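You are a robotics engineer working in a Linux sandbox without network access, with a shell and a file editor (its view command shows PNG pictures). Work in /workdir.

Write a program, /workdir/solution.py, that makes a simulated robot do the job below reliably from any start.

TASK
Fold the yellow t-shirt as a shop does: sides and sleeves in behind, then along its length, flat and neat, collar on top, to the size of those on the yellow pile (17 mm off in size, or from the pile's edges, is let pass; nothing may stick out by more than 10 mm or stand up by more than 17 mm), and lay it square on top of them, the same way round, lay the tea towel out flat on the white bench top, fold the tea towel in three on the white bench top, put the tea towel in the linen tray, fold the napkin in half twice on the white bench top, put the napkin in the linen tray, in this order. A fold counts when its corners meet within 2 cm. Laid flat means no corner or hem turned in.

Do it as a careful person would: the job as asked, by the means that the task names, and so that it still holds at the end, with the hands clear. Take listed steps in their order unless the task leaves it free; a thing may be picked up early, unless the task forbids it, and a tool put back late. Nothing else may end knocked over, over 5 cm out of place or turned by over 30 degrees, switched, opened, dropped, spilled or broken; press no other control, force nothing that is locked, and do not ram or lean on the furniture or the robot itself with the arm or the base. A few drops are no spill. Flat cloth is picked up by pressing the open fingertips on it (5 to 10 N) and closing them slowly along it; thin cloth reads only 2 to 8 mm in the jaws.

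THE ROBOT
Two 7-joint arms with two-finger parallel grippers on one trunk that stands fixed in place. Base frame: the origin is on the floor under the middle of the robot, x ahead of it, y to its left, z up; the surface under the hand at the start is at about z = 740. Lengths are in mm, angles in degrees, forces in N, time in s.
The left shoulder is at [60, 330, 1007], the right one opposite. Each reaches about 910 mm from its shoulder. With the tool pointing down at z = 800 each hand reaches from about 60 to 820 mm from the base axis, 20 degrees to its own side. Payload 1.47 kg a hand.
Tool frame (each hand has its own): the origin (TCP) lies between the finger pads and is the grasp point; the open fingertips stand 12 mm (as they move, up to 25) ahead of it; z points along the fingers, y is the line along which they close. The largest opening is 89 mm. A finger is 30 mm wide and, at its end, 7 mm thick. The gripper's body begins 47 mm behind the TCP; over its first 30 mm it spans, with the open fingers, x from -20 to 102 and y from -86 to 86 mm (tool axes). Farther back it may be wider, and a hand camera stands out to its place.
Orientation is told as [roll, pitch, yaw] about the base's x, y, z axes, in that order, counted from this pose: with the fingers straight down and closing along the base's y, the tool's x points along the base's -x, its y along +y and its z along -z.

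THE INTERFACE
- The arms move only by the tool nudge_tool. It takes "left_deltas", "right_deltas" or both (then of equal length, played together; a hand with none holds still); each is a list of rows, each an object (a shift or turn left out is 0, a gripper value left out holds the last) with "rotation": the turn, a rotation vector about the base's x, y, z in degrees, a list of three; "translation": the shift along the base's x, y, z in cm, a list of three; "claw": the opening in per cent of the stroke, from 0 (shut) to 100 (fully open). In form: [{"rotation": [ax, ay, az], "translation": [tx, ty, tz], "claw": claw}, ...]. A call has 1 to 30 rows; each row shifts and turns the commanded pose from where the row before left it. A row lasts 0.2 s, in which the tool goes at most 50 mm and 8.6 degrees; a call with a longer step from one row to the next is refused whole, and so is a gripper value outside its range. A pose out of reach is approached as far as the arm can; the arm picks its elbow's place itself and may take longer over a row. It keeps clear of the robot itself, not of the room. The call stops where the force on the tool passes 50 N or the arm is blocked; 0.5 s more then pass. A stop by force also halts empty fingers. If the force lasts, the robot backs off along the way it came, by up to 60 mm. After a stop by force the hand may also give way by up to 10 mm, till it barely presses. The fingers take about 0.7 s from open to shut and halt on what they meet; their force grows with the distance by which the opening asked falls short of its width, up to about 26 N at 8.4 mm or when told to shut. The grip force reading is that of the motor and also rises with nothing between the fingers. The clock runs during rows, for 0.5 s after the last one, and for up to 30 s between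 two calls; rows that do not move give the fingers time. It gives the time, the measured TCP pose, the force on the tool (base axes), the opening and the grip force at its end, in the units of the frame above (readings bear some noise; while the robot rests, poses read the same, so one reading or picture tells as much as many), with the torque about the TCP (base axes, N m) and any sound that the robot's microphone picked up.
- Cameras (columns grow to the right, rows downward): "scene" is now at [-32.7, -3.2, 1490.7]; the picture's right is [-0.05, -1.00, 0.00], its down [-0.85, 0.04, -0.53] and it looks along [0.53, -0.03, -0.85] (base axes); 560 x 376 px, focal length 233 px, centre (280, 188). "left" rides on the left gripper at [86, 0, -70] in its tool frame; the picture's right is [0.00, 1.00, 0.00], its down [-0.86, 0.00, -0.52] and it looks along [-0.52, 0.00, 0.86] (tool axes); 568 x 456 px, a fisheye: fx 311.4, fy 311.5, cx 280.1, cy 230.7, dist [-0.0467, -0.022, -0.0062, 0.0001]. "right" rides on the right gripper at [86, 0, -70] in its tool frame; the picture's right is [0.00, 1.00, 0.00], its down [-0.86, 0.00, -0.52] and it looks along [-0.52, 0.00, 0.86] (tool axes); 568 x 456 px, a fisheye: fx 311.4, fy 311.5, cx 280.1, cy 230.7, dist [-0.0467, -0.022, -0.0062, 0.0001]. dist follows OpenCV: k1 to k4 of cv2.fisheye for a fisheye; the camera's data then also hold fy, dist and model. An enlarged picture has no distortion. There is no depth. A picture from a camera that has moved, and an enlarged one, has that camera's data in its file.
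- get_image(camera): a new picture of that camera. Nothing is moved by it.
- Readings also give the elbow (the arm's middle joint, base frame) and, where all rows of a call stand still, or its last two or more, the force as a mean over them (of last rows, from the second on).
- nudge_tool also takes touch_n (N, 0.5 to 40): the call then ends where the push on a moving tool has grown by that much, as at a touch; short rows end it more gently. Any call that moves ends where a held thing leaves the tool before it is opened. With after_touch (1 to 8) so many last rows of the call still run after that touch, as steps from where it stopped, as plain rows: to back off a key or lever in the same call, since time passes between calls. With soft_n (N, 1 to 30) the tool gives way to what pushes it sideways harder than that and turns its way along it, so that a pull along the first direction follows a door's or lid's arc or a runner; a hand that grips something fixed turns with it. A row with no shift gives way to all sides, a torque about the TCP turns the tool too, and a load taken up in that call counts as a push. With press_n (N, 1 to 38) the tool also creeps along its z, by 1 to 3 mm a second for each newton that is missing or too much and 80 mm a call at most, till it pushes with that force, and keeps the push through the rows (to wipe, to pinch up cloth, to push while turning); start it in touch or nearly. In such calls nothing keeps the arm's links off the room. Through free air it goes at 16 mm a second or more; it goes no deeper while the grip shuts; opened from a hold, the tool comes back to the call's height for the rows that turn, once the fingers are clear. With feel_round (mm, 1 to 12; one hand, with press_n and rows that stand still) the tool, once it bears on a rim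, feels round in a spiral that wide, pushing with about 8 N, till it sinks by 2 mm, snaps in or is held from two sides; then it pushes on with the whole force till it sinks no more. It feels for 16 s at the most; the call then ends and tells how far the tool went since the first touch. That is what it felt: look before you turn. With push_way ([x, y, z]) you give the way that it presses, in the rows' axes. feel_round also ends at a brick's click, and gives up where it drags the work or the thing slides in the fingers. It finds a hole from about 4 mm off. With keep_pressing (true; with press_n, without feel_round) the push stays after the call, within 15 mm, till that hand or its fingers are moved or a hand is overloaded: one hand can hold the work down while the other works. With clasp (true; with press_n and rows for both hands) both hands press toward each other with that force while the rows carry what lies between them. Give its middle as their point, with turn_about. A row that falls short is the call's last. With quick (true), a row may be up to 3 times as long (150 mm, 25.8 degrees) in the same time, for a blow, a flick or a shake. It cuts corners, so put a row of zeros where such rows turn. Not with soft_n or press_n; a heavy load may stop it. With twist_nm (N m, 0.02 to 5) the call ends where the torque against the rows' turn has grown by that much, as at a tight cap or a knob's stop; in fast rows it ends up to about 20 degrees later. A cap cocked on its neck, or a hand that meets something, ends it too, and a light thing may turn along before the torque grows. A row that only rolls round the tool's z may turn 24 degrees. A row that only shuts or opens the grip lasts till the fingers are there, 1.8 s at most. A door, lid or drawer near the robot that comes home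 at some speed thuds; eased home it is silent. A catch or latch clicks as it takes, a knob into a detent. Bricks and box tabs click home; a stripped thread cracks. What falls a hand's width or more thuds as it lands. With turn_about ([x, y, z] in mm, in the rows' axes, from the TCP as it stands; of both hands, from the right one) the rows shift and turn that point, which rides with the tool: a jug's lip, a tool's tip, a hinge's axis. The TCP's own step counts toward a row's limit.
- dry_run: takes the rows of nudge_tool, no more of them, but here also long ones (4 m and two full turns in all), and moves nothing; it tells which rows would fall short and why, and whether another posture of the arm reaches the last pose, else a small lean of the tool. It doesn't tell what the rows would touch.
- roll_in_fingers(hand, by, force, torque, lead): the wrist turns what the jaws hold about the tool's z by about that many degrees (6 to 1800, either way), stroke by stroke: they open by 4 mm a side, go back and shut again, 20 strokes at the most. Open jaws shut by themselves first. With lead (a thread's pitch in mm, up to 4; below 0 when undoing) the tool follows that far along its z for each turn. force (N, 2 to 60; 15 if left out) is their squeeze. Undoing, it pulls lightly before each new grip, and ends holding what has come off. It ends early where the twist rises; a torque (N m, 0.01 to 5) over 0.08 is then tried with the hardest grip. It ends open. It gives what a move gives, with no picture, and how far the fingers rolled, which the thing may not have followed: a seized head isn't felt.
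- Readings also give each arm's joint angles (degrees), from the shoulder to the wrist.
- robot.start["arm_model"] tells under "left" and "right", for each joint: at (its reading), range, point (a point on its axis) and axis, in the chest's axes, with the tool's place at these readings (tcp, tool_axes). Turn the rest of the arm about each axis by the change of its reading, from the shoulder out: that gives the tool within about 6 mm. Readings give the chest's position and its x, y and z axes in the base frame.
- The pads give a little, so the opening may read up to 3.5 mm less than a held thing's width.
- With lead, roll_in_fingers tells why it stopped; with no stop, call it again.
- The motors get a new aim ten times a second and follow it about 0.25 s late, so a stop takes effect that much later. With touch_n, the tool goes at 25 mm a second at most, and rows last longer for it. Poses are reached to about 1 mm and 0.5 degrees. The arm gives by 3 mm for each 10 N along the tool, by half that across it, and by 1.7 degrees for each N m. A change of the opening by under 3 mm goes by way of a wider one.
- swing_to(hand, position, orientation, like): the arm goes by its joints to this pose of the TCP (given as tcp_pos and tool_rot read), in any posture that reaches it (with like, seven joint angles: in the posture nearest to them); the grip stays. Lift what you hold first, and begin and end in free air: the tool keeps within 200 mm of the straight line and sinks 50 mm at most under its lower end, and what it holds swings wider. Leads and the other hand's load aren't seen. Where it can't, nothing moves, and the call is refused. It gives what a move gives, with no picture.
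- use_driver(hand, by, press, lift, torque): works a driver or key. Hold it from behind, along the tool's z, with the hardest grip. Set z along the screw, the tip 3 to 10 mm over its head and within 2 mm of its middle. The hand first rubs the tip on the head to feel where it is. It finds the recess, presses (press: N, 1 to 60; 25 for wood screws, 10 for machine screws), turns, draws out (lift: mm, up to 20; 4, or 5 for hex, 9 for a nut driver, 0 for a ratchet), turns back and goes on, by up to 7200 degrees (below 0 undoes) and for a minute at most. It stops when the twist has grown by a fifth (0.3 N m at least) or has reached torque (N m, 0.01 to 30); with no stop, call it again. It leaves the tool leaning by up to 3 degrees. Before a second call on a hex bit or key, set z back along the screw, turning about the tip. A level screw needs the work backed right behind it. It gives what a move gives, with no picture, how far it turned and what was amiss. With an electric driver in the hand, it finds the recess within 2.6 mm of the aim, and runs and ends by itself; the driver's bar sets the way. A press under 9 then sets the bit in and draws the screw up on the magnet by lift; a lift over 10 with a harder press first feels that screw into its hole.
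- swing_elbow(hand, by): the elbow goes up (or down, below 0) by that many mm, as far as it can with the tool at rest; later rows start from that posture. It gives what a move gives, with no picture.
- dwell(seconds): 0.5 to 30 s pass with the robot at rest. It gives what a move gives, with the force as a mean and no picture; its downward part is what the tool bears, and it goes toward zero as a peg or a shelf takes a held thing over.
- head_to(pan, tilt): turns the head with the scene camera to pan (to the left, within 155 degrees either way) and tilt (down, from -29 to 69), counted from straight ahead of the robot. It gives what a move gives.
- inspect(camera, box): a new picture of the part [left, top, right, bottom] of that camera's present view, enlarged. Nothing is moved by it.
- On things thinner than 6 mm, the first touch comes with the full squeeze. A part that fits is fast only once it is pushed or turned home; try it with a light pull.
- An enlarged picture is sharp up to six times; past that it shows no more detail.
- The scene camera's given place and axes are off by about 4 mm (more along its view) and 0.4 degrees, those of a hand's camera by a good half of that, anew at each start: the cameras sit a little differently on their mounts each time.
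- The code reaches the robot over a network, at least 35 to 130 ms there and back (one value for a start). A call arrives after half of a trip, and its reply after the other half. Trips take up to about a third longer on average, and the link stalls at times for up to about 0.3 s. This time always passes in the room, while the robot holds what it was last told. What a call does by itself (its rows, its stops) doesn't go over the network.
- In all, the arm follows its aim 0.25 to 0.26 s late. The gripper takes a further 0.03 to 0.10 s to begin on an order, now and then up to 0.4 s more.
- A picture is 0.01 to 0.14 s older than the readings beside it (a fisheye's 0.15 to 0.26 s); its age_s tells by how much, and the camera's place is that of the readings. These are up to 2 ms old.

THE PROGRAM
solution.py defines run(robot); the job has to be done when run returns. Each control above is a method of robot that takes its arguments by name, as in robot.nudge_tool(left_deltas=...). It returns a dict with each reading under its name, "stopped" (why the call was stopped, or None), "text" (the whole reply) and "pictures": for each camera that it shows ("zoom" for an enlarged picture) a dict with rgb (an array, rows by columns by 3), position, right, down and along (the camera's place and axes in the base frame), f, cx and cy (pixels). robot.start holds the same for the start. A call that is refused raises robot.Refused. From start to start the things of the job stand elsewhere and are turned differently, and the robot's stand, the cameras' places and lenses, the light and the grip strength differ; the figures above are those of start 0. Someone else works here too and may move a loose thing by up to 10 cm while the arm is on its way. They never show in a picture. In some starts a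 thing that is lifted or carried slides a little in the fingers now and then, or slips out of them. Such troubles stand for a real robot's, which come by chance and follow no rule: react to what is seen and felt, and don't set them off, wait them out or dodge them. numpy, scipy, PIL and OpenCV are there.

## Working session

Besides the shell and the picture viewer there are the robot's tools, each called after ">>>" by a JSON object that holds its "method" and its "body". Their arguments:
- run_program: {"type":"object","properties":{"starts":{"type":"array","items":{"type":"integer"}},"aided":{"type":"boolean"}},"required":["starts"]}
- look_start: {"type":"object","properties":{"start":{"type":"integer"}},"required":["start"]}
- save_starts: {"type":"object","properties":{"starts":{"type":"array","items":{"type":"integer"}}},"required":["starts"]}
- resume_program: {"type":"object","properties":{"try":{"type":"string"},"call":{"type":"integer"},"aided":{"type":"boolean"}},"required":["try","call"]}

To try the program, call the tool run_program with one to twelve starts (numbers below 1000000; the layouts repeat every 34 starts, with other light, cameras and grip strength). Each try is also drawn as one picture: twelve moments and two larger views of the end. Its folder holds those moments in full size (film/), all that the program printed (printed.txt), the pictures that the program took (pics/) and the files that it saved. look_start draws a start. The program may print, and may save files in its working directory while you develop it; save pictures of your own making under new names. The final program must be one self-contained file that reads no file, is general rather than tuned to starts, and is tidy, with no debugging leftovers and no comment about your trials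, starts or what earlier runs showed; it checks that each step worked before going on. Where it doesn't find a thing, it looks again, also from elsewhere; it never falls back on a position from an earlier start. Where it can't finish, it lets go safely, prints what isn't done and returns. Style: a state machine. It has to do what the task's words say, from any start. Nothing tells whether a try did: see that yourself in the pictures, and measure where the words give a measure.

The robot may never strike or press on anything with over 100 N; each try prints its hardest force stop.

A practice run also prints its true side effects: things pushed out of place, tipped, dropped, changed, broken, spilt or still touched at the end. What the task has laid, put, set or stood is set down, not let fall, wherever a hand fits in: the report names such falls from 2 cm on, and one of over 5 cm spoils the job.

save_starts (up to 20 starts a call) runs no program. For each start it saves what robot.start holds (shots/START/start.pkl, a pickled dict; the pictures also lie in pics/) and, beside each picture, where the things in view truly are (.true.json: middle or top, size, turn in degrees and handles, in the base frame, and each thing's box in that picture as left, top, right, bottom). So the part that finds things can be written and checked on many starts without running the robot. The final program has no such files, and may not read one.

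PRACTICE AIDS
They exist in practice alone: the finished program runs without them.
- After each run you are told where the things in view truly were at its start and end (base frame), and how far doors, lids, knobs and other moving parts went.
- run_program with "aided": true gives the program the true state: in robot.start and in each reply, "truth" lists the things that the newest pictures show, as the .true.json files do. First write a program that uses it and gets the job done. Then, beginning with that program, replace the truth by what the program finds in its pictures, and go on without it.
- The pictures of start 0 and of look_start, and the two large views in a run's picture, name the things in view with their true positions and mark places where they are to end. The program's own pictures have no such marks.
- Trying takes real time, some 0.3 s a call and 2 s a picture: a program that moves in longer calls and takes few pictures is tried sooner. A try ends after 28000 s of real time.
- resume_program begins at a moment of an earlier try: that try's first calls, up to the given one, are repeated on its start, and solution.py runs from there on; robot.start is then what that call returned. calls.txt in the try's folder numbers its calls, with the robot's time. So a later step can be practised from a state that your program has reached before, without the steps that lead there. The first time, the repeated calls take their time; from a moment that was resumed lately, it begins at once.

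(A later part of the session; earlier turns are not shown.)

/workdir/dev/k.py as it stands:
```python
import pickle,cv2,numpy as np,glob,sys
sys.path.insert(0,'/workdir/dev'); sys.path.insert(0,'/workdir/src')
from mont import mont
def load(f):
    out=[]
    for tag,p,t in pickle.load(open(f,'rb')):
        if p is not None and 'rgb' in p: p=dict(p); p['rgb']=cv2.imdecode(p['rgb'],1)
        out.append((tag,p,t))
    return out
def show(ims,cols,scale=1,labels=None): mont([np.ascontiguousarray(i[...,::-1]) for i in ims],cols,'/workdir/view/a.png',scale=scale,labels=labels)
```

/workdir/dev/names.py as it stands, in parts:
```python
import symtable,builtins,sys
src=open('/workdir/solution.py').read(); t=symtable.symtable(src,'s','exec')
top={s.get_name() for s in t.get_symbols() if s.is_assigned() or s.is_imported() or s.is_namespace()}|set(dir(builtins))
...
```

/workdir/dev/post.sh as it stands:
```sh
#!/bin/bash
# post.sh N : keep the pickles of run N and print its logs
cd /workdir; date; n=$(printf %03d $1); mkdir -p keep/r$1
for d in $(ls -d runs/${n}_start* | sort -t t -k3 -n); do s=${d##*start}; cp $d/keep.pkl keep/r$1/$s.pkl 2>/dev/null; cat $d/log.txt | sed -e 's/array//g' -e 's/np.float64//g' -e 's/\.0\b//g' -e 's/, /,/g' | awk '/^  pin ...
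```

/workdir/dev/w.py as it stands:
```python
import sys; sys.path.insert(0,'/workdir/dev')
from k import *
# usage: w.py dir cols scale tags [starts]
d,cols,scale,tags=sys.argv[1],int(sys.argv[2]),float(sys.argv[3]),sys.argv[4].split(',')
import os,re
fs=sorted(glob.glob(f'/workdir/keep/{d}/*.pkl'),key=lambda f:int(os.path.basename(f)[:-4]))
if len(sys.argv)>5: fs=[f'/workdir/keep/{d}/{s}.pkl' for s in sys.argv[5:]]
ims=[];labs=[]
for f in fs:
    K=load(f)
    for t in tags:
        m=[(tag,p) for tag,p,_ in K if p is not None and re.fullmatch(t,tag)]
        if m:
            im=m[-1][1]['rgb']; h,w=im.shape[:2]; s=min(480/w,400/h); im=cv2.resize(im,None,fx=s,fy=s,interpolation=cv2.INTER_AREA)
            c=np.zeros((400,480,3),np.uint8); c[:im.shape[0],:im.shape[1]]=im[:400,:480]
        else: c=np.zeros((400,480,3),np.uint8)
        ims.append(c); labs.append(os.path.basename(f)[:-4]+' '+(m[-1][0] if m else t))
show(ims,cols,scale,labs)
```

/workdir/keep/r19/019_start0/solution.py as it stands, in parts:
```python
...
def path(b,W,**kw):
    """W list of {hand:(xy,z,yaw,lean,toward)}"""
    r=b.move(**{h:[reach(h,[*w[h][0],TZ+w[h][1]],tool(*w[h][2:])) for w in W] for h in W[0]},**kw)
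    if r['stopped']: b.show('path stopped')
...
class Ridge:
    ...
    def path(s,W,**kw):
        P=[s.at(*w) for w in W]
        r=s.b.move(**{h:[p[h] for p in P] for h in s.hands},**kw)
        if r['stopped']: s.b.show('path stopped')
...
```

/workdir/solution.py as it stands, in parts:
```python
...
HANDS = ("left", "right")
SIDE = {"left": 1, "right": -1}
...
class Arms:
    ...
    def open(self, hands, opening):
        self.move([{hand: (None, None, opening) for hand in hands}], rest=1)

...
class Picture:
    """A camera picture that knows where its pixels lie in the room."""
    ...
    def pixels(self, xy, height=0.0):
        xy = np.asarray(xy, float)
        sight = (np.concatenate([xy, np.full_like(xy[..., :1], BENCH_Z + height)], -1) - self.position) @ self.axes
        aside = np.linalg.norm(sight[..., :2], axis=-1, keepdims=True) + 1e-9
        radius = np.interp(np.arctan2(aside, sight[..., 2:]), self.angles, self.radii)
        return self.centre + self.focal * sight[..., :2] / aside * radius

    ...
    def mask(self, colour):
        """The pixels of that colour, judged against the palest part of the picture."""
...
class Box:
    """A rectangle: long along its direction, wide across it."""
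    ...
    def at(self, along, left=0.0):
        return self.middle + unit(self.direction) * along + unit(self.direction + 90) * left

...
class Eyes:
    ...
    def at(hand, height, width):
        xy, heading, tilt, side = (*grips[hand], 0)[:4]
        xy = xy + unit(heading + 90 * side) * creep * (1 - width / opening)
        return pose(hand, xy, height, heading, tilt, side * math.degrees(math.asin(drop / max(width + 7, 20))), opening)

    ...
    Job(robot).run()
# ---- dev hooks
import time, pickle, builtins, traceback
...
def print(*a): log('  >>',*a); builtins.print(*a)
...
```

>>> {"method": "run_program", "body": {"starts": [0,2,3,5,8,10,11,12,15,17,26,29], "aided": true}}

```text
start 0: the program ran to its end; ended at 278 s after 144 calls; force stops 0; side effects: ew tray was pushed out of place; picture: runs/043_start0/film.png
truly, at the start (base frame, mm): yellow t-shirt middle [456.0, 120.0, 742.0], its own corners (two of the hem, then the upper outer ends) [[225.0, 287.0, 742.0], [225.0, -46.0, 742.0], [571.0, -132.0, 743.0], [571.0, 372.0, 743.0]], the middle of its top edge [659.0, 120.0, 742.0], 100% lying open; tea towel middle [357.0, 483.0, 758.0], its own corners [[300.0, 550.0, 741.0], [388.0, 618.0, 752.0], [407.0, 367.0, 741.0], [280.0, 355.0, 741.0]], 28% lying open; white bench top top [565.0, 120.0, 740.0], turned 90.0 degrees; tray top [602.0, 702.0, 745.0], turned -95.0 degrees; napkin middle [387.0, -344.0, 740.0], its own corners [[219.0, -254.0, 740.0], [298.0, -513.0, 740.0], [555.0, -432.0, 740.0], [478.0, -177.0, 740.0]], 100% lying open; linen tray middle [602.0, 702.0, 755.0], turned -95.0 degrees; folded yellow t-shirt middle [632.0, -317.0, 771.0], turned -88.0 degrees; folded yellow t-shirt middle [637.0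, -310.0, 750.0], turned -91.0 degrees
truly, at the end (base frame, mm): yellow t-shirt middle [844.0, -627.0, 767.0], its own corners (two of the hem, then the upper outer ends) [[768.0, -595.0, 742.0], [763.0, -670.0, 742.0], [812.0, -629.0, 741.0], [816.0, -524.0, 741.0]], the middle of its top edge [907.0, -697.0, 747.0], 22% lying open; tea towel middle [695.0, 83.0, 749.0], its own corners [[612.0, -66.0, 750.0], [608.0, 230.0, 746.0], [757.0, 229.0, 751.0], [777.0, -54.0, 771.0]], 38% lying open; white bench top top [565.0, 120.0, 740.0], turned 90.0 degrees; tray top [678.0, 89.0, 745.0], turned -91.0 degrees; napkin middle [387.0, -344.0, 740.0], its own corners [[219.0, -254.0, 740.0], [298.0, -513.0, 740.0], [555.0, -432.0, 740.0], [478.0, -177.0, 740.0]], 100% lying open; folded yellow t-shirt middle [632.0, -317.0, 771.0], turned -88.0 degrees; folded yellow t-shirt middle [637.0, -310.0, 750.0], turned -91.0 degrees
Not done: draw the napkin near; fold the napkin in half; fold the napkin in half again; put the napkin in the tray; put the tray back.

start 2: the program ran to its end; ended at 270 s after 143 calls; force stops 0; side effects: ew tray was pushed out of place; picture: runs/043_start2/film.png
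truly, at the start (base frame, mm): yellow t-shirt middle [456.0, 70.0, 742.0], its own corners (two of the hem, then the upper outer ends) [[224.0, 237.0, 742.0], [225.0, -96.0, 742.0], [571.0, -182.0, 743.0], [571.0, 323.0, 743.0]], the middle of its top edge [659.0, 70.0, 742.0], 100% lying open; tea towel middle [357.0, 433.0, 758.0], its own corners [[300.0, 500.0, 741.0], [387.0, 568.0, 752.0], [407.0, 317.0, 741.0], [280.0, 305.0, 741.0]], 28% lying open; white bench top top [565.0, 70.0, 740.0], turned 90.0 degrees; tray top [704.0, 574.0, 745.0], turned -97.0 degrees; napkin middle [363.0, -372.0, 740.0], its own corners [[196.0, -280.0, 740.0], [271.0, -539.0, 740.0], [530.0, -464.0, 740.0], [455.0, -205.0, 740.0]], 100% lying open; linen tray middle [704.0, 574.0, 755.0], turned -97.0 degrees; folded yellow t-shirt middle [754.0, -271.0, 771.0], turned -101.0 degrees; folded yellow t-shirt middle [761.0, -266.0, 750.0], turned -104.0 degrees
truly, at the end (base frame, mm): yellow t-shirt middle [847.0, -637.0, 769.0], its own corners (two of the hem, then the upper outer ends) [[773.0, -574.0, 742.0], [776.0, -627.0, 741.0], [812.0, -642.0, 741.0], [811.0, -549.0, 742.0]], the middle of its top edge [910.0, -707.0, 741.0], 20% lying open; tea towel middle [673.0, 88.0, 757.0], its own corners [[512.0, 63.0, 741.0], [637.0, 222.0, 777.0], [745.0, 207.0, 756.0], [778.0, -67.0, 746.0]], 42% lying open; white bench top top [565.0, 70.0, 740.0], turned 90.0 degrees; tray top [685.0, 53.0, 745.0], turned -91.0 degrees; napkin middle [363.0, -372.0, 740.0], its own corners [[196.0, -280.0, 740.0], [271.0, -539.0, 740.0], [530.0, -464.0, 740.0], [455.0, -205.0, 740.0]], 100% lying open; folded yellow t-shirt middle [754.0, -271.0, 771.0], turned -101.0 degrees
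Not done: draw the napkin near; fold the napkin in half; fold the napkin in half again; put the napkin in the tray; put the tray back.
Not neat: the tea towel hangs over the tray's rim.
Not neat: the tea towel's folds have shifted.

start 3: the program ran to its end; ended at 264 s after 143 calls; force stops 0; side effects: ew tray was pushed out of place; picture: runs/043_start3/film.png
truly, at the start (base frame, mm): yellow t-shirt middle [456.0, 20.0, 742.0], its own corners (two of the hem, then the upper outer ends) [[224.0, 187.0, 742.0], [225.0, -146.0, 742.0], [571.0, -232.0, 743.0], [571.0, 273.0, 743.0]], the middle of its top edge [659.0, 20.0, 742.0], 100% lying open; tea towel middle [357.0, 383.0, 758.0], its own corners [[300.0, 450.0, 741.0], [387.0, 518.0, 752.0], [407.0, 267.0, 741.0], [280.0, 255.0, 741.0]], 28% lying open; white bench top top [565.0, 20.0, 740.0], turned 90.0 degrees; tray top [746.0, 478.0, 745.0], turned 84.0 degrees; napkin middle [367.0, -411.0, 740.0], its own corners [[239.0, -269.0, 740.0], [226.0, -539.0, 740.0], [495.0, -552.0, 740.0], [509.0, -283.0, 740.0]], 100% lying open; folded yellow t-shirt middle [645.0, -354.0, 771.0], turned -90.0 degrees; folded yellow t-shirt middle [651.0, -348.0, 750.0], turned -93.0 degrees
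truly, at the end (base frame, mm): yellow t-shirt middle [835.0, -632.0, 771.0], its own corners (two of the hem, then the upper outer ends) [[764.0, -586.0, 742.0], [749.0, -656.0, 741.0], [818.0, -655.0, 741.0], [833.0, -554.0, 741.0]], the middle of its top edge [867.0, -583.0, 769.0], 20% lying open; tea towel middle [693.0, 64.0, 748.0], its own corners [[611.0, -78.0, 746.0], [623.0, 216.0, 746.0], [772.0, 206.0, 747.0], [770.0, -75.0, 746.0]], 36% lying open; white bench top top [565.0, 20.0, 740.0], turned 90.0 degrees; tray top [675.0, 66.0, 745.0], turned 90.0 degrees; napkin middle [367.0, -411.0, 740.0], its own corners [[239.0, -269.0, 740.0], [226.0, -539.0, 740.0], [495.0, -552.0, 740.0], [509.0, -283.0, 740.0]], 100% lying open; folded yellow t-shirt middle [645.0, -354.0, 771.0], turned -90.0 degrees; folded yellow t-shirt middle [651.0, -348.0, 750.0], turned -93.0 degrees
Not done: draw the napkin near; fold the napkin in half; fold the napkin in half again; put the napkin in the tray; put the tray back.

start 5: the program ran to its end; ended at 277 s after 143 calls; force stops 0; side effects: ew tray was pushed out of place; picture: runs/043_start5/film.png
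truly, at the start (base frame, mm): yellow t-shirt middle [456.0, 20.0, 742.0], its own corners (two of the hem, then the upper outer ends) [[224.0, 187.0, 742.0], [225.0, -146.0, 742.0], [571.0, -232.0, 743.0], [571.0, 273.0, 743.0]], the middle of its top edge [659.0, 20.0, 742.0], 100% lying open; tea towel middle [357.0, 383.0, 758.0], its own corners [[300.0, 450.0, 741.0], [387.0, 518.0, 752.0], [407.0, 267.0, 741.0], [280.0, 255.0, 741.0]], 28% lying open; white bench top top [565.0, 20.0, 740.0], turned 90.0 degrees; tray top [640.0, 499.0, 745.0], turned 96.0 degrees; napkin middle [375.0, -413.0, 740.0], its own corners [[243.0, -275.0, 740.0], [238.0, -545.0, 740.0], [508.0, -550.0, 740.0], [513.0, -280.0, 740.0]], 100% lying open; linen tray middle [640.0, 499.0, 755.0], turned 96.0 degrees; folded yellow t-shirt middle [794.0, -233.0, 771.0], turned -95.0 degrees
truly, at the end (base frame, mm): yellow t-shirt middle [840.0, -624.0, 769.0], its own corners (two of the hem, then the upper outer ends) [[771.0, -576.0, 742.0], [769.0, -641.0, 741.0], [817.0, -655.0, 741.0], [801.0, -564.0, 741.0]], the middle of its top edge [916.0, -679.0, 741.0], 19% lying open; tea towel middle [663.0, 94.0, 758.0], its own corners [[506.0, 114.0, 758.0], [636.0, 234.0, 746.0], [770.0, 202.0, 749.0], [751.0, -74.0, 746.0]], 42% lying open; white bench top top [565.0, 20.0, 740.0], turned 90.0 degrees; tray top [674.0, 65.0, 745.0], turned 89.0 degrees; napkin middle [375.0, -413.0, 740.0], its own corners [[243.0, -275.0, 740.0], [238.0, -545.0, 740.0], [508.0, -550.0, 740.0], [513.0, -280.0, 740.0]], 100% lying open
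Not done: draw the napkin near; fold the napkin in half; fold the napkin in half again; put the napkin in the tray; put the tray back.
Not neat: the tea towel hangs over the tray's rim.
Not neat: the tea towel's folds have shifted.

start 8: the program ran to its end; ended at 268 s after 143 calls; force stops 0; side effects: ew tray was pushed out of place; picture: runs/043_start8/film.png
truly, at the start (base frame, mm): yellow t-shirt middle [456.0, 20.0, 742.0], its own corners (two of the hem, then the upper outer ends) [[225.0, 187.0, 742.0], [225.0, -146.0, 742.0], [571.0, -232.0, 743.0], [571.0, 272.0, 743.0]], the middle of its top edge [659.0, 20.0, 742.0], 100% lying open; tea towel middle [357.0, 383.0, 758.0], its own corners [[300.0, 450.0, 741.0], [388.0, 518.0, 752.0], [407.0, 267.0, 741.0], [280.0, 255.0, 741.0]], 28% lying open; white bench top top [565.0, 20.0, 740.0], turned 90.0 degrees; tray top [697.0, 553.0, 745.0], turned 104.0 degrees; napkin middle [368.0, -408.0, 740.0], its own corners [[250.0, -258.0, 740.0], [218.0, -526.0, 740.0], [486.0, -558.0, 740.0], [518.0, -290.0, 740.0]], 100% lying open; folded yellow t-shirt middle [650.0, -355.0, 771.0], turned -87.0 degrees; folded yellow t-shirt middle [656.0, -348.0, 750.0], turned -89.0 degrees
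truly, at the end (base frame, mm): yellow t-shirt middle [834.0, -625.0, 770.0], its own corners (two of the hem, then the upper outer ends) [[779.0, -573.0, 742.0], [777.0, -619.0, 741.0], [814.0, -649.0, 741.0], [840.0, -572.0, 741.0]], the middle of its top edge [888.0, -589.0, 779.0], 18% lying open; tea towel middle [654.0, 101.0, 757.0], its own corners [[481.0, 92.0, 741.0], [618.0, 225.0, 746.0], [759.0, 207.0, 747.0], [759.0, -65.0, 746.0]], 46% lying open; white bench top top [565.0, 20.0, 740.0], turned 90.0 degrees; tray top [673.0, 67.0, 745.0], turned 90.0 degrees; napkin middle [368.0, -408.0, 740.0], its own corners [[250.0, -258.0, 740.0], [218.0, -526.0, 740.0], [486.0, -558.0, 740.0], [518.0, -290.0, 740.0]], 100% lying open; folded yellow t-shirt middle [650.0, -355.0, 771.0], turned -87.0 degrees; folded yellow t-shirt middle [656.0, -348.0, 750.0], turned -89.0 degrees
Not done: draw the napkin near; fold the napkin in half; fold the napkin in half again; put the napkin in the tray; put the tray back.
Not neat: the tea towel hangs over the tray's rim.
Not neat: the tea towel's folds have shifted.

start 10: the program ran to its end; ended at 268 s after 144 calls; force stops 0; side effects: ew tray was pushed out of place; picture: runs/043_start10/film.png
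truly, at the start (base frame, mm): yellow t-shirt middle [456.0, 70.0, 742.0], its own corners (two of the hem, then the upper outer ends) [[224.0, 237.0, 742.0], [225.0, -96.0, 742.0], [571.0, -182.0, 743.0], [571.0, 323.0, 743.0]], the middle of its top edge [659.0, 70.0, 742.0], 100% lying open; tea towel middle [357.0, 433.0, 758.0], its own corners [[300.0, 500.0, 741.0], [387.0, 568.0, 752.0], [407.0, 317.0, 741.0], [280.0, 305.0, 741.0]], 28% lying open; white bench top top [565.0, 70.0, 740.0], turned 90.0 degrees; tray top [679.0, 525.0, 745.0], turned -21.0 degrees; napkin middle [334.0, -362.0, 740.0], its own corners [[187.0, -241.0, 740.0], [213.0, -509.0, 740.0], [482.0, -483.0, 740.0], [455.0, -214.0, 740.0]], 100% lying open; linen tray middle [679.0, 525.0, 755.0], turned -21.0 degrees
truly, at the end (base frame, mm): yellow t-shirt middle [839.0, -632.0, 769.0], its own corners (two of the hem, then the upper outer ends) [[776.0, -556.0, 742.0], [775.0, -621.0, 741.0], [801.0, -643.0, 741.0], [826.0, -519.0, 741.0]], the middle of its top edge [899.0, -716.0, 742.0], 21% lying open; tea towel middle [692.0, 59.0, 750.0], its own corners [[633.0, -89.0, 747.0], [619.0, 206.0, 746.0], [763.0, 201.0, 749.0], [760.0, -76.0, 746.0]], 34% lying open; white bench top top [565.0, 70.0, 740.0], turned 90.0 degrees; tray top [677.0, 61.0, 745.0], turned -91.0 degrees; napkin middle [334.0, -362.0, 740.0], its own corners [[187.0, -241.0, 740.0], [213.0, -509.0, 740.0], [482.0, -483.0, 740.0], [455.0, -214.0, 740.0]], 100% lying open; folded yellow t-shirt middle [709.0, -313.0, 771.0], turned -80.0 degrees; folded yellow t-shirt middle [713.0, -306.0, 750.0], turned -82.0 degrees
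Not done: draw the napkin near; fold the napkin in half; fold the napkin in half again; put the napkin in the tray; put the tray back.

start 11: the program ran to its end; ended at 262 s after 144 calls; force stops 0; side effects: ew tray was pushed out of place; picture: runs/043_start11/film.png
truly, at the start (base frame, mm): yellow t-shirt middle [456.0, -30.0, 742.0], its own corners (two of the hem, then the upper outer ends) [[225.0, 137.0, 742.0], [225.0, -196.0, 742.0], [571.0, -282.0, 743.0], [571.0, 222.0, 743.0]], the middle of its top edge [659.0, -30.0, 742.0], 100% lying open; tea towel middle [357.0, 333.0, 758.0], its own corners [[300.0, 400.0, 741.0], [388.0, 468.0, 752.0], [407.0, 217.0, 741.0], [280.0, 205.0, 741.0]], 28% lying open; white bench top top [565.0, -30.0, 740.0], turned 90.0 degrees; tray top [565.0, 643.0, 745.0], turned -8.0 degrees; napkin middle [386.0, -473.0, 740.0], its own corners [[256.0, -333.0, 740.0], [246.0, -603.0, 740.0], [516.0, -613.0, 740.0], [526.0, -343.0, 740.0]], 100% lying open
truly, at the end (base frame, mm): yellow t-shirt middle [834.0, -622.0, 774.0], its own corners (two of the hem, then the upper outer ends) [[770.0, -582.0, 742.0], [775.0, -624.0, 742.0], [823.0, -647.0, 741.0], [846.0, -559.0, 741.0]], the middle of its top edge [890.0, -593.0, 760.0], 17% lying open; tea towel middle [667.0, 38.0, 755.0], its own corners [[620.0, -108.0, 750.0], [623.0, 113.0, 749.0], [757.0, 197.0, 746.0], [760.0, -70.0, 748.0]], 39% lying open; white bench top top [565.0, -30.0, 740.0], turned 90.0 degrees; tray top [673.0, 60.0, 745.0], turned -90.0 degrees; napkin middle [386.0, -473.0, 740.0], its own corners [[256.0, -333.0, 740.0], [246.0, -603.0, 740.0], [516.0, -613.0, 740.0], [526.0, -343.0, 740.0]],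 100% lying open; folded yellow t-shirt middle [692.0, -431.0, 771.0], turned -92.0 degrees; folded yellow t-shirt middle [698.0, -425.0, 750.0], turned -95.0 degrees
Not done: draw the napkin near; fold the napkin in half; fold the napkin in half again; put the napkin in the tray; put the tray back.
Not neat: the tea towel hangs over the tray's rim.
Not neat: the tea towel's folds have shifted.

start 12: the program ran to its end; ended at 280 s after 146 calls; force stops 0; side effects: ew tray was pushed out of place; picture: runs/043_start12/film.png
truly, at the start (base frame, mm): yellow t-shirt middle [456.0, 70.0, 742.0], its own corners (two of the hem, then the upper outer ends) [[224.0, 237.0, 742.0], [225.0, -96.0, 742.0], [571.0, -182.0, 743.0], [571.0, 323.0, 743.0]], the middle of its top edge [659.0, 70.0, 742.0], 100% lying open; tea towel middle [357.0, 433.0, 758.0], its own corners [[300.0, 500.0, 741.0], [387.0, 568.0, 752.0], [407.0, 317.0, 741.0], [280.0, 305.0, 741.0]], 28% lying open; white bench top top [565.0, 70.0, 740.0], turned 90.0 degrees; tray top [727.0, 635.0, 745.0], turned -5.0 degrees; napkin middle [365.0, -383.0, 740.0], its own corners [[220.0, -259.0, 740.0], [241.0, -528.0, 740.0], [510.0, -507.0, 740.0], [489.0, -238.0, 740.0]], 100% lying open; folded yellow t-shirt middle [730.0, -322.0, 771.0], turned -56.0 degrees; linen tray middle [727.0, 635.0, 755.0], turned -5.0 degrees; folded yellow t-shirt middle [731.0, -314.0, 750.0], turned -59.0 degrees
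truly, at the end (base frame, mm): yellow t-shirt middle [837.0, -629.0, 771.0], its own corners (two of the hem, then the upper outer ends) [[773.0, -576.0, 742.0], [771.0, -641.0, 741.0], [806.0, -641.0, 741.0], [828.0, -524.0, 741.0]], the middle of its top edge [867.0, -711.0, 742.0], 20% lying open; tea towel middle [562.0, 60.0, 747.0], its own corners [[368.0, -88.0, 748.0], [356.0, 203.0, 741.0], [752.0, 202.0, 746.0], [755.0, -81.0, 746.0]], 89% lying open; white bench top top [565.0, 70.0, 740.0], turned 90.0 degrees; tray top [673.0, 65.0, 745.0], turned -90.0 degrees; napkin middle [365.0, -383.0, 740.0], its own corners [[220.0, -259.0, 740.0], [241.0, -528.0, 740.0], [510.0, -507.0, 740.0], [489.0, -238.0, 740.0]], 100% lying open; folded yellow t-shirt middle [730.0, -322.0, 771.0], turned -56.0 degrees; folded yellow t-shirt middle [731.0, -314.0, 750.0], turned -59.0 degrees
Trying to put the tea towel in the tray: the tea towel is not in the tray.
Not done: put the tea towel in the tray; draw the napkin near; fold the napkin in half; fold the napkin in half again; put the napkin in the tray; put the tray back.

start 15: the program ran to its end; ended at 271 s after 144 calls; force stops 0; side effects: ew tray was pushed out of place; picture: runs/043_start15/film.png
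truly, at the start (base frame, mm): yellow t-shirt middle [456.0, 20.0, 742.0], its own corners (two of the hem, then the upper outer ends) [[225.0, 187.0, 742.0], [225.0, -146.0, 742.0], [571.0, -232.0, 743.0], [571.0, 272.0, 743.0]], the middle of its top edge [659.0, 20.0, 742.0], 100% lying open; tea towel middle [357.0, 383.0, 758.0], its own corners [[300.0, 450.0, 741.0], [388.0, 518.0, 752.0], [407.0, 267.0, 741.0], [280.0, 255.0, 741.0]], 28% lying open; white bench top top [565.0, 20.0, 740.0], turned 90.0 degrees; tray top [649.0, 594.0, 745.0], turned -178.0 degrees; napkin middle [399.0, -421.0, 740.0], its own corners [[250.0, -301.0, 740.0], [279.0, -570.0, 740.0], [548.0, -541.0, 740.0], [519.0, -272.0, 740.0]], 100% lying open; linen tray middle [649.0, 594.0, 755.0], turned -178.0 degrees
truly, at the end (base frame, mm): yellow t-shirt middle [835.0, -632.0, 771.0], its own corners (two of the hem, then the upper outer ends) [[770.0, -574.0, 742.0], [779.0, -625.0, 741.0], [820.0, -639.0, 741.0], [824.0, -531.0, 741.0]], the middle of its top edge [894.0, -717.0, 742.0], 20% lying open; tea towel middle [659.0, 89.0, 757.0], its own corners [[512.0, 46.0, 763.0], [622.0, 220.0, 746.0], [765.0, 201.0, 749.0], [748.0, -74.0, 746.0]], 42% lying open; white bench top top [565.0, 20.0, 740.0], turned 90.0 degrees; tray top [670.0, 56.0, 745.0], turned 90.0 degrees; napkin middle [399.0, -421.0, 740.0], its own corners [[250.0, -301.0, 740.0], [279.0, -570.0, 740.0], [548.0, -541.0, 740.0], [519.0, -272.0, 740.0]], 100% lying open; folded yellow t-shirt middle [772.0, -306.0, 771.0], turned -62.0 degrees
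Not done: draw the napkin near; fold the napkin in half; fold the napkin in half again; put the napkin in the tray; put the tray back.
Not neat: the tea towel hangs over the tray's rim.
Not neat: the tea towel's folds have shifted.

start 17: the program ran to its end; ended at 263 s after 148 calls; force stops 0; side effects: ew tray was pushed out of place; picture: runs/043_start17/film.png
truly, at the start (base frame, mm): yellow t-shirt middle [456.0, 20.0, 742.0], its own corners (two of the hem, then the upper outer ends) [[225.0, 187.0, 742.0], [225.0, -146.0, 742.0], [571.0, -232.0, 743.0], [571.0, 272.0, 743.0]], the middle of its top edge [659.0, 20.0, 742.0], 100% lying open; tea towel middle [357.0, 383.0, 758.0], its own corners [[300.0, 450.0, 741.0], [388.0, 518.0, 752.0], [407.0, 267.0, 741.0], [280.0, 255.0, 741.0]], 28% lying open; white bench top top [565.0, 20.0, 740.0], turned 90.0 degrees; tray top [673.0, 612.0, 745.0], turned -136.0 degrees; napkin middle [384.0, -412.0, 740.0], its own corners [[242.0, -284.0, 740.0], [256.0, -554.0, 740.0], [526.0, -540.0, 740.0], [512.0, -270.0, 740.0]], 100% lying open; linen tray middle [673.0, 612.0, 755.0], turned -136.0 degrees
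truly, at the end (base frame, mm): yellow t-shirt middle [841.0, -631.0, 772.0], its own corners (two of the hem, then the upper outer ends) [[764.0, -589.0, 742.0], [750.0, -656.0, 741.0], [819.0, -631.0, 741.0], [828.0, -550.0, 741.0]], the middle of its top edge [907.0, -692.0, 741.0], 20% lying open; tea towel middle [566.0, 55.0, 749.0], its own corners [[382.0, -96.0, 749.0], [372.0, 197.0, 741.0], [747.0, 204.0, 746.0], [762.0, -77.0, 746.0]], 86% lying open; white bench top top [565.0, 20.0, 740.0], turned 90.0 degrees; tray top [672.0, 63.0, 745.0], turned -90.0 degrees; napkin middle [384.0, -412.0, 740.0], its own corners [[242.0, -284.0, 740.0], [256.0, -554.0, 740.0], [526.0, -540.0, 740.0], [512.0, -270.0, 740.0]], 100% lying open; folded yellow t-shirt middle [755.0, -325.0, 771.0], turned -59.0 degrees; folded yellow t-shirt middle [756.0, -316.0, 750.0], turned -61.0 degrees
Trying to put the tea towel in the tray: the tea towel is not in the tray.
Not done: put the tea towel in the tray; draw the napkin near; fold the napkin in half; fold the napkin in half again; put the napkin in the tray; put the tray back.

start 26: the program ran to its end; ended at 263 s after 144 calls; force stops 0; side effects: ew tray was pushed out of place; picture: runs/043_start26/film.png
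truly, at the start (base frame, mm): yellow t-shirt middle [506.0, 20.0, 742.0], its own corners (two of the hem, then the upper outer ends) [[274.0, 187.0, 742.0], [275.0, -146.0, 742.0], [621.0, -232.0, 743.0], [621.0, 273.0, 743.0]], the middle of its top edge [709.0, 20.0, 742.0], 100% lying open; tea towel middle [407.0, 383.0, 758.0], its own corners [[350.0, 450.0, 741.0], [437.0, 518.0, 752.0], [457.0, 267.0, 741.0], [330.0, 255.0, 741.0]], 28% lying open; white bench top top [615.0, 20.0, 740.0], turned 90.0 degrees; tray top [775.0, 597.0, 745.0], turned -149.0 degrees; napkin middle [414.0, -415.0, 740.0], its own corners [[288.0, -271.0, 740.0], [271.0, -541.0, 740.0], [540.0, -558.0, 740.0], [558.0, -289.0, 740.0]], 100% lying open
truly, at the end (base frame, mm): yellow t-shirt middle [836.0, -628.0, 767.0], its own corners (two of the hem, then the upper outer ends) [[761.0, -586.0, 741.0], [752.0, -640.0, 742.0], [823.0, -664.0, 741.0], [817.0, -566.0, 741.0]], the middle of its top edge [851.0, -565.0, 779.0], 19% lying open; tea towel middle [692.0, 64.0, 747.0], its own corners [[618.0, -83.0, 747.0], [619.0, 212.0, 746.0], [767.0, 208.0, 747.0], [760.0, -84.0, 748.0]], 34% lying open; white bench top top [615.0, 20.0, 740.0], turned 90.0 degrees; tray top [672.0, 65.0, 745.0], turned -90.0 degrees; napkin middle [414.0, -415.0, 740.0], its own corners [[288.0, -271.0, 740.0], [271.0, -541.0, 740.0], [540.0, -558.0, 740.0], [558.0, -289.0, 740.0]], 100% lying open; folded yellow t-shirt middle [696.0, -411.0, 771.0], turned -75.0 degrees; folded yellow t-shirt middle [700.0, -404.0, 750.0], turned -78.0 degrees
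Not done: draw the napkin near; fold the napkin in half; fold the napkin in half again; put the napkin in the tray; put the tray back.

start 29: the program ran to its end; ended at 265 s after 144 calls; force stops 0; side effects: ew tray was pushed out of place; picture: runs/043_start29/film.png
truly, at the start (base frame, mm): yellow t-shirt middle [456.0, 70.0, 742.0], its own corners (two of the hem, then the upper outer ends) [[225.0, 237.0, 742.0], [225.0, -96.0, 742.0], [571.0, -182.0, 743.0], [571.0, 322.0, 743.0]], the middle of its top edge [659.0, 70.0, 742.0], 100% lying open; tea towel middle [357.0, 433.0, 758.0], its own corners [[300.0, 500.0, 741.0], [388.0, 568.0, 752.0], [407.0, 317.0, 741.0], [280.0, 305.0, 741.0]], 28% lying open; white bench top top [565.0, 70.0, 740.0], turned 90.0 degrees; tray top [774.0, 616.0, 745.0], turned -75.0 degrees; napkin middle [385.0, -369.0, 740.0], its own corners [[231.0, -256.0, 740.0], [272.0, -523.0, 740.0], [539.0, -482.0, 740.0], [498.0, -215.0, 740.0]], 100% lying open; folded yellow t-shirt middle [653.0, -318.0, 771.0], turned -84.0 degrees; folded yellow t-shirt middle [658.0, -311.0, 750.0], turned -87.0 degrees; linen tray middle [774.0, 616.0, 755.0], turned -75.0 degrees
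truly, at the end (base frame, mm): yellow t-shirt middle [832.0, -627.0, 769.0], its own corners (two of the hem, then the upper outer ends) [[759.0, -572.0, 742.0], [748.0, -632.0, 742.0], [868.0, -657.0, 741.0], [846.0, -615.0, 741.0]], the middle of its top edge [922.0, -594.0, 765.0], 18% lying open; tea towel middle [701.0, 57.0, 748.0], its own corners [[625.0, -85.0, 750.0], [626.0, 206.0, 746.0], [774.0, 191.0, 748.0], [764.0, -91.0, 753.0]], 35% lying open; white bench top top [565.0, 70.0, 740.0], turned 90.0 degrees; tray top [676.0, 60.0, 745.0], turned -91.0 degrees; napkin middle [385.0, -369.0, 740.0], its own corners [[231.0, -256.0, 740.0], [272.0, -523.0, 740.0], [539.0, -482.0, 740.0], [498.0, -215.0, 740.0]], 100% lying open; folded yellow t-shirt middle [653.0, -318.0, 771.0], turned -84.0 degrees; folded yellow t-shirt middle [658.0, -311.0, 750.0], turned -87.0 degrees
Not done: draw the napkin near; fold the napkin in half; fold the napkin in half again; put the napkin in the tray; put the tray back.
```

```bash
cd /workdir; dev/post.sh 43 > view/r43.txt; grep "^L \|balance\|stow_t \|fold_t \|STOP" view/r43.txt | sed 's/\[[0-9]*\/[0-9]*\] ([-0-9,]*) [-0-9.]*deg//; s/^L \([0-9]*\) \([^ ]*\).*/L\1 \2/' | tr '\n' ' ' | sed 's/ L/\nL/g; s/  */ /g' | cut -c1-260; echo; grep probe view/r43.txt | head -15; python3 dev/w.py r43 6 0.66 'stow_towel:l,lift:l,lift:r' >/dev/null
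```

```text
L0 extra=0.2 fold_t 146x296 [[-69,-141],[-69,152],[74,145],[71,-142]] top 12 balance 4.5 use 4.8 p(l7 r8.2) stow_t 210x349 [[-63,-155],[-67,141],[82,140],[102,-143]] top 36
L2 extra=1.2 fold_t 145x297 [[-69,-145],[-72,146],[37,150],[68,-129]] top 20 balance 4.2 use 5.4 p(l5.6 r2.4) stow_t 208x345 [[-172,6],[-46,164],[61,149],[93,-125]] top 50
L3 extra=0.2 fold_t 147x299 [[-73,-139],[-69,151],[71,141],[66,-140]] top 18 balance 4.2 use 4.5 p(l10.4 r4.1) stow_t 210x350 [[-62,-142],[-48,152],[101,141],[97,-140]] top 25
L5 extra=1.2 fold_t 147x296 [[-73,-141],[-70,150],[71,145],[66,-138]] top 15 balance 4.1 use 5.3 p(l10.8 r2.3) stow_t 210x350 [[-163,54],[-33,174],[101,142],[82,-134]] top 66
L8 extra=0.2 fold_t 146x296 [[-69,-142],[-69,151],[73,143],[68,-138]] top 17 balance 4.4 use 4.6 p(l7.8 r7.3) stow_t 206x344 [[-189,25],[-51,157],[89,139],[89,-133]] top 47
L10 extra=1.2 fold_t 146x294 [[-72,-139],[-71,150],[70,143],[65,-137]] top 17 balance 4.2 use 5.4 p(l11 r3.5) stow_t 211x351 [[-41,-150],[-56,145],[88,140],[86,-137]] top 30
L11 extra=0.2 fold_t 147x297 [[-73,-143],[-70,149],[71,143],[65,-138]] top 16 balance 4.2 use 4.5 p(l2.3 r5.5) stow_t 210x349 [[-54,-168],[-50,53],[85,136],[86,-131]] top 53
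L12 extra=1.2 fold_t 146x295 [[-70,-140],[-70,151],[71,146],[67,-137]] top 16 balance 4.2 use 5.4 p(l2.3 r5.8) stow_t 208x346 [[-305,-149],[-317,142],[79,141],[82,-142]] top 34
L15 extra=0.2 fold_t 147x296 [[-70,-141],[-68,151],[73,144],[67,-137]] top 16 balance 4.2 use 4.5 p(l9.3 r2.5) stow_t 209x348 [[-156,-12],[-46,162],[97,143],[80,-132]] top 67
L17 extra=1.2 fold_t 147x295 [[-70,-140],[-70,150],[71,146],[66,-136]] top 16 balance 4.4 use 5.6 p(l2.5 r7.3) stow_t 209x348 [[-290,-158],[-298,135],[77,139],[91,-142]] top 36
L26 extra=0.2 fold_t 148x298 [[-69,-143],[-70,149],[71,142],[69,-148]] top 10 balance 4.6 use 4.8 p(l9.2 r9.9) stow_t 209x348 [[-51,-150],[-49,145],[99,141],[91,-151]] top 18
L29 extra=1.2 fold_t 147x297 [[-66,-140],[-67,150],[75,143],[71,-143]] top 12 balance 4.3 use 5.5 p(l8.8 r8.5) stow_t 210x350 [[-48,-145],[-46,146],[102,130],[91,-152]] top 26 

    probe 2 l M0.22 F6.6 z3.1 r-2.1 r M0.19 F5.7 z3.2 r-2.3
    probe 3.5 l M0.09 F5.9 z2.6 r-3.4 r M0.12 F6.7 z2.5 r-3.3
    probe 5 l M-0.05 F6.5 z2.7 r-4.5 r M-0.04 F5.8 z3 r-4.7
    probe 6.5 l M-0.16 F5.7 z3.6 r-6.2 r M-0.18 F6.3 z3.8 r-6.3
    probe 8 l M-0.17 F6.2 z4.7 r-8.2 r M-0.19 F6.2 z4.7 r-7.7
    probe 2 l M0.20 F7.1 z3.2 r-2.3 r M0.20 F6.8 z3.2 r-2.2
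    probe 3.5 l M0.16 F7.3 z2.7 r-3.3 r M0.05 F6.4 z2.7 r-3.2
    probe 5 l M-0.08 F7.1 z2.8 r-4.5 r M-0.16 F6.1 z3 r-4.7
    probe 6.5 l M-0.24 F5.3 z3.8 r-6.2 r M-0.19 F7.7 z4.1 r-6.5
    probe 8 l M-0.21 F6.2 z4.9 r-8.1 r M-0.21 F7.6 z4.8 r-7.9
    probe 2 l M0.18 F6.6 z3.4 r-2.2 r M0.20 F6.3 z3.4 r-2.1
    probe 3.5 l M0.09 F5.7 z2.7 r-3.3 r M0.09 F7.1 z2.6 r-3.4
    probe 5 l M-0.09 F6.6 z2.7 r-4.6 r M-0.13 F6.3 z3 r-4.4
    probe 6.5 l M-0.20 F5.4 z3.7 r-6.2 r M-0.18 F6.1 z4.3 r-6.6
    probe 8 l M-0.24 F5.9 z4.4 r-8.1 r M-0.24 F6.5 z4.1 r-7.8
```

View /workdir/view/a.png

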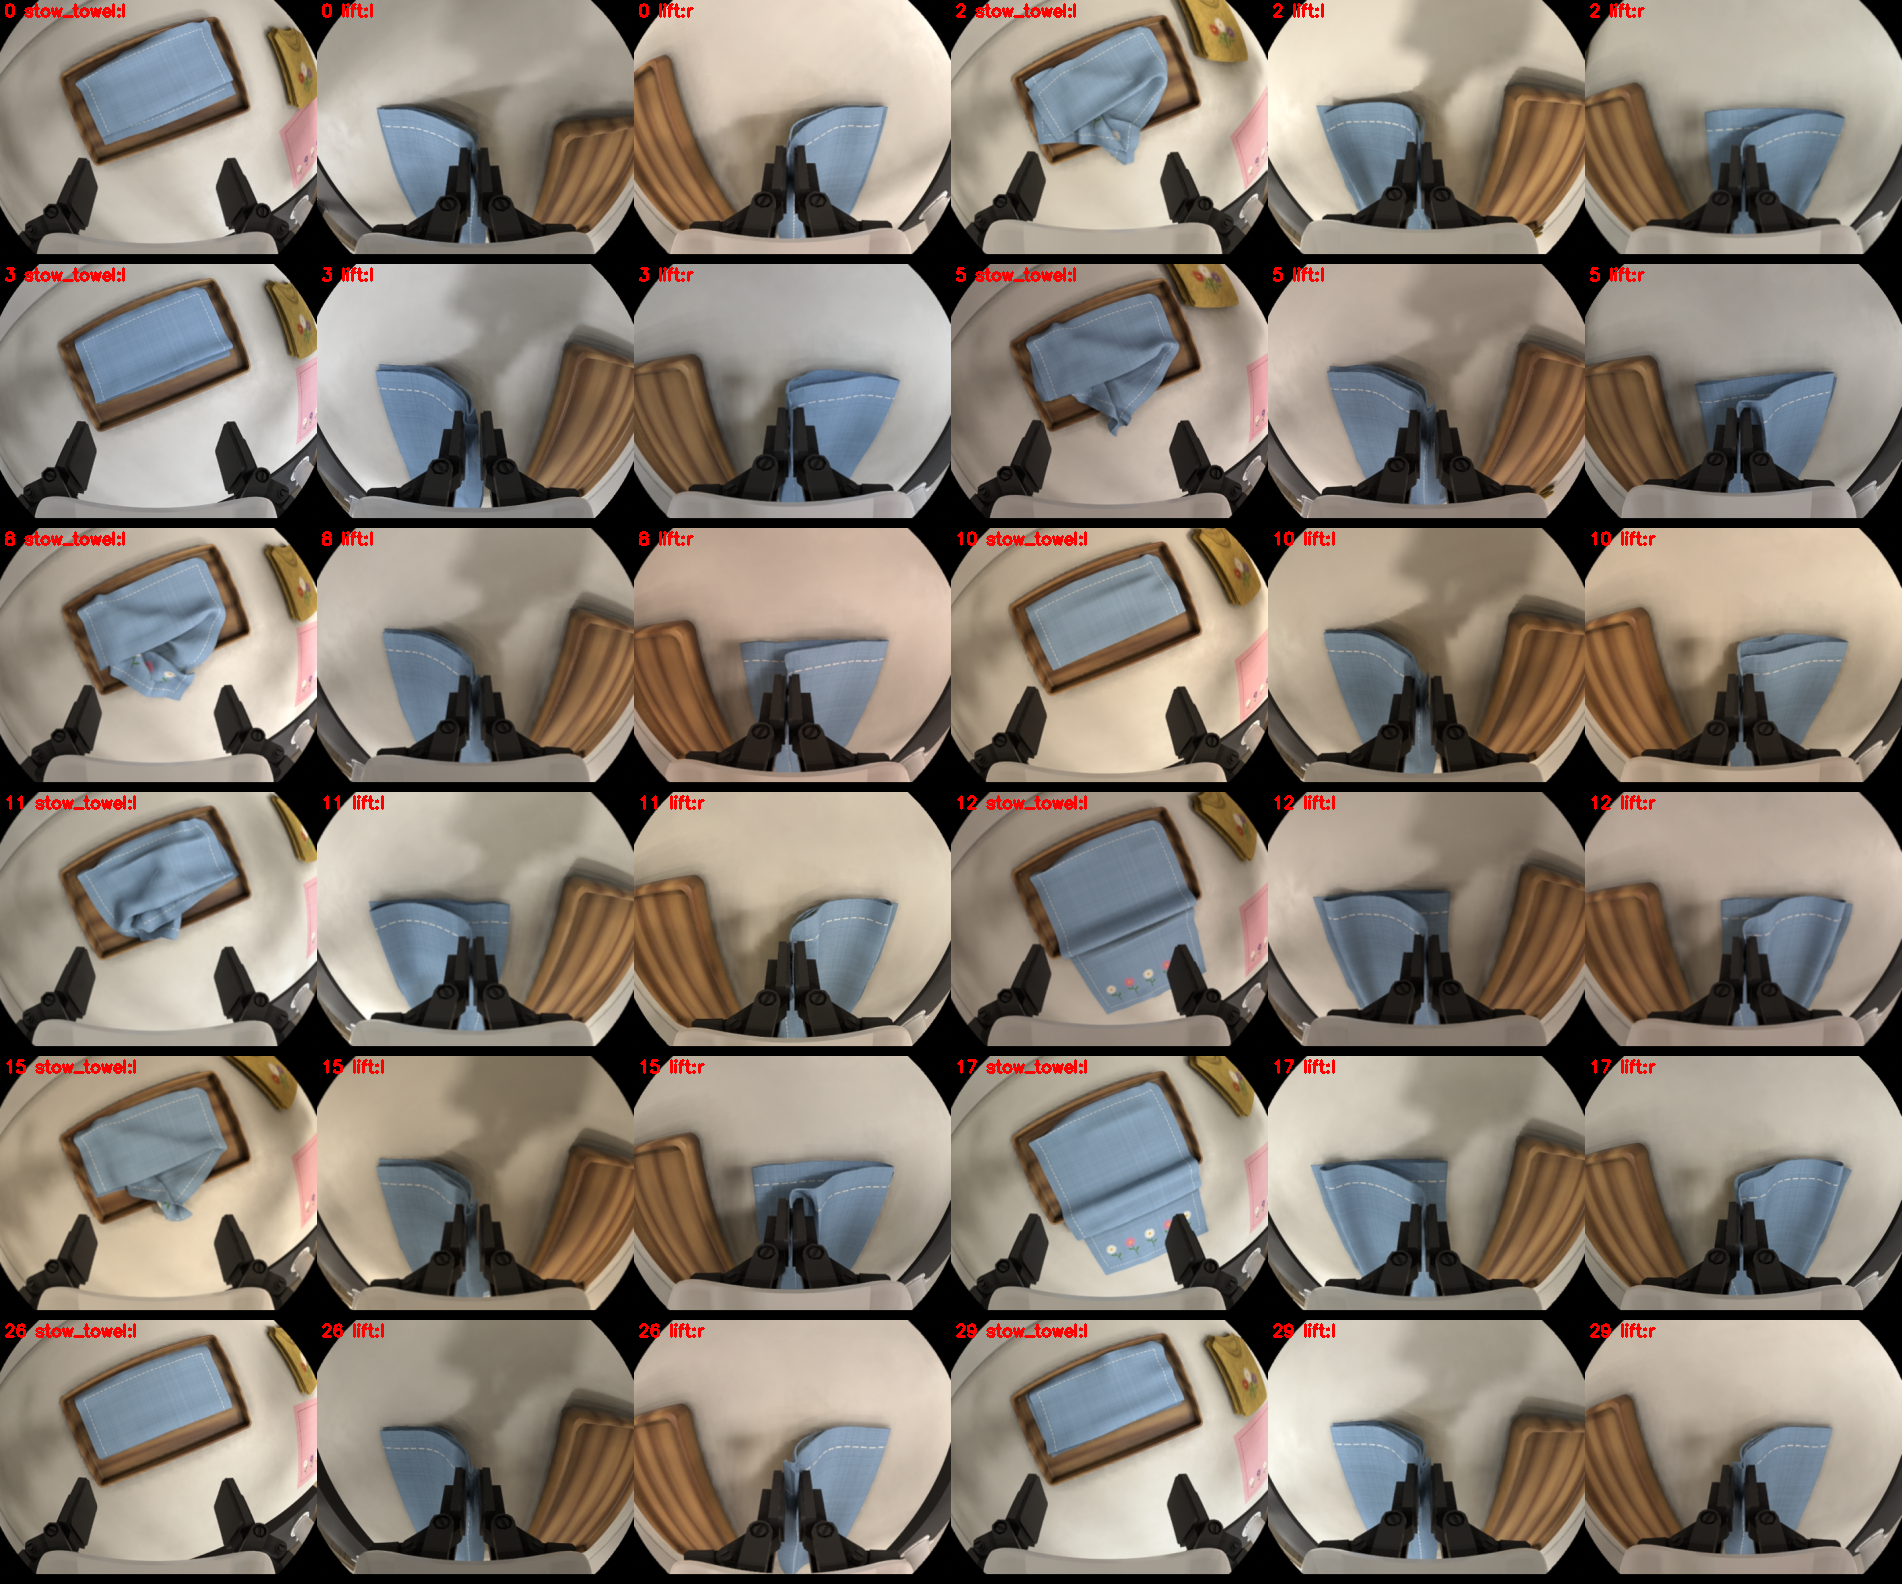

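```bash
cd /workdir; for f in runs/026_start{5,17,2,11}/log.txt runs/028_start{29,11}/log.txt; do grep -i -A3 "^L \|parked" $f | grep "^L \|pinch\|tray " | sed -n '1p;$p;x;$p' | cut -c1-150; done; cat > dev/t15.py <<'E'
import sys; sys.path.insert(0,'/workdir/dev')
from k import *
exec(open('/workdir/solution.py').read().split('# ---- dev hooks')[0])
for s in [0,2,3,5,8,10,11,12,15,17,26,29]:
    K=load(f'/workdir/keep/r43/{s}.pkl'); b=Box(*[t for tag,p,t in K if tag=='box'][0]); out=[]
    for h in HANDS:
        pic=Picture([p for tag,p,t in K if tag=='lift:'+h[0]][0]); m=pic.mask('blue')
        for back,wide in ((6,12),(9,14)):
            patch=Box(b.at(b.long/2-back,SIDE[h]*(b.wide/2-16)),b.direction,wide,20)
            out.append(f"{m[pic.patch(patch)>0].mean():.2f}")
        out.append('|')
    print(s,*out)
E
python3 dev/t15.py
```

```text
L 5 spread_roll=-50 third_lift=75 third_late=85 edge_in=26 edge_op=76 seed_at=22 seed_lift=35 crease_in=4 crease_op=34 slide_ahead=0
 tray True DCBA [[-97, -129], [-76, 147], [28, 144], [-178, -20]] top 44 0.39
  pinch [236/757] l6.7 r13.5
L 17 spread_height=20 spread_iron=0 spread_op=36 third_op=50 third_end=-12 edge_in=14 edge_op=64 seed_lift=90 seed_op=48 quarter_op=60 half_op=78
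 tray True DCBA [[-329, -136], [-312, 156], [89, 122], [70, -168]] top 33 0.91
  pinch [214/682] l2.8 r11.0
L 2 spread_iron=0 third_late=60 third_end=-5 edge_in=14 edge_op=52 seed_lift=0 quarter_at=0.33 crease_two=38
 tray True DCBA [[-94, -151], [-92, 143], [-170, 36], [62, -113]] top 44 0.39
  pinch [219/706] l2.1 r3.1
L 11 spread_roll=0 spread_iron=0 spread_height=1 spread_op=60 third_late=110 edge_in=10 edge_op=44 quarter_at=0.5 crease_roll=45
  pinch [242/842] l8.7
  pinch [229/787] l0.4 r4.8
L 29 edge_in=28 edge_op=80 edge_drop=5 edge_pace=9 quarter_at=40 quarter_op=48 quarter_tilt=-14 crease_in=0 crease_op=40
  pinch [78/547] r2.3
  pinch [47/251] r4.9
L 11 edge_tilt=-12 quarter_at=45 quarter_tilt=-14 quarter_op=78 crease_drop=4
 tray True DCBA [[-45, -164], [-79, 131], [44, 149], [80, -116]] top 34 0.34
  pinch [221/853] l4.3 r5.5
0 0.00 0.00 | 0.00 0.00 |
2 0.00 0.00 | 0.58 0.73 |
3 0.00 0.00 | 0.00 0.00 |
5 0.00 0.00 | 0.76 0.78 |
8 0.00 0.00 | 0.87 0.87 |
10 0.00 0.00 | 0.00 0.00 |
11 0.71 0.86 | 0.00 0.00 |
12 0.00 0.00 | 0.00 0.00 |
15 0.00 0.00 | 0.70 0.84 |
17 0.00 0.01 | 0.00 0.00 |
26 0.00 0.00 | 0.00 0.00 |
29 0.00 0.00 | 0.00 0.00 |
```

```bash
cd /workdir; cat > dev/t15.py <<'E'
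import sys; sys.path.insert(0,'/workdir/dev')
from k import *
exec(open('/workdir/solution.py').read().split('# ---- dev hooks')[0])
for s in [0,2,3,5,8,10,11,12,15,17,26,29]:
    K=load(f'/workdir/keep/r43/{s}.pkl'); b=Box(*[t for tag,p,t in K if tag=='box'][0]); out=[]
    for h in HANDS:
        pic=Picture([p for tag,p,t in K if tag=='lift:'+h[0]][0]); m=pic.mask('blue')
        for ins in (8,16,28):
            xs=np.arange(-60,10); px=pic.pixels(np.array([b.at(b.long/2+x,SIDE[h]*(b.wide/2-ins)) for x in xs])).round().astype(int)
            v=m[px[:,1],px[:,0]]; out.append(f"{xs[v>0].max() if v.any() else -99:4d}")
        out.append('|')
    print(f"{s:2d}",*out)
E
python3 dev/t15.py; python3 dev/w.py r43 4 1.0 'lift:l,lift:r' 12 17 26 3 >/dev/null
```

```text
 0  -99  -60  -47 |  -99  -47  -38 |
 2  -46  -43  -37 |  -11   -5   -5 |
 3  -99  -55  -43 |  -48  -37  -35 |
 5  -59  -45  -36 |  -35    7    6 |
 8  -99  -51  -40 |   -8    8    8 |
10  -99  -99  -50 |  -43  -35  -35 |
11   -6   -3   -9 |  -99  -53  -42 |
12  -17  -21  -17 |  -18  -17  -18 |
15  -99  -53  -44 |   -4   -4   -4 |
17  -17  -17  -17 |  -99  -39  -33 |
26  -99  -54  -46 |  -99  -51  -44 |
29  -51  -42  -39 |  -99  -50  -40 |
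```

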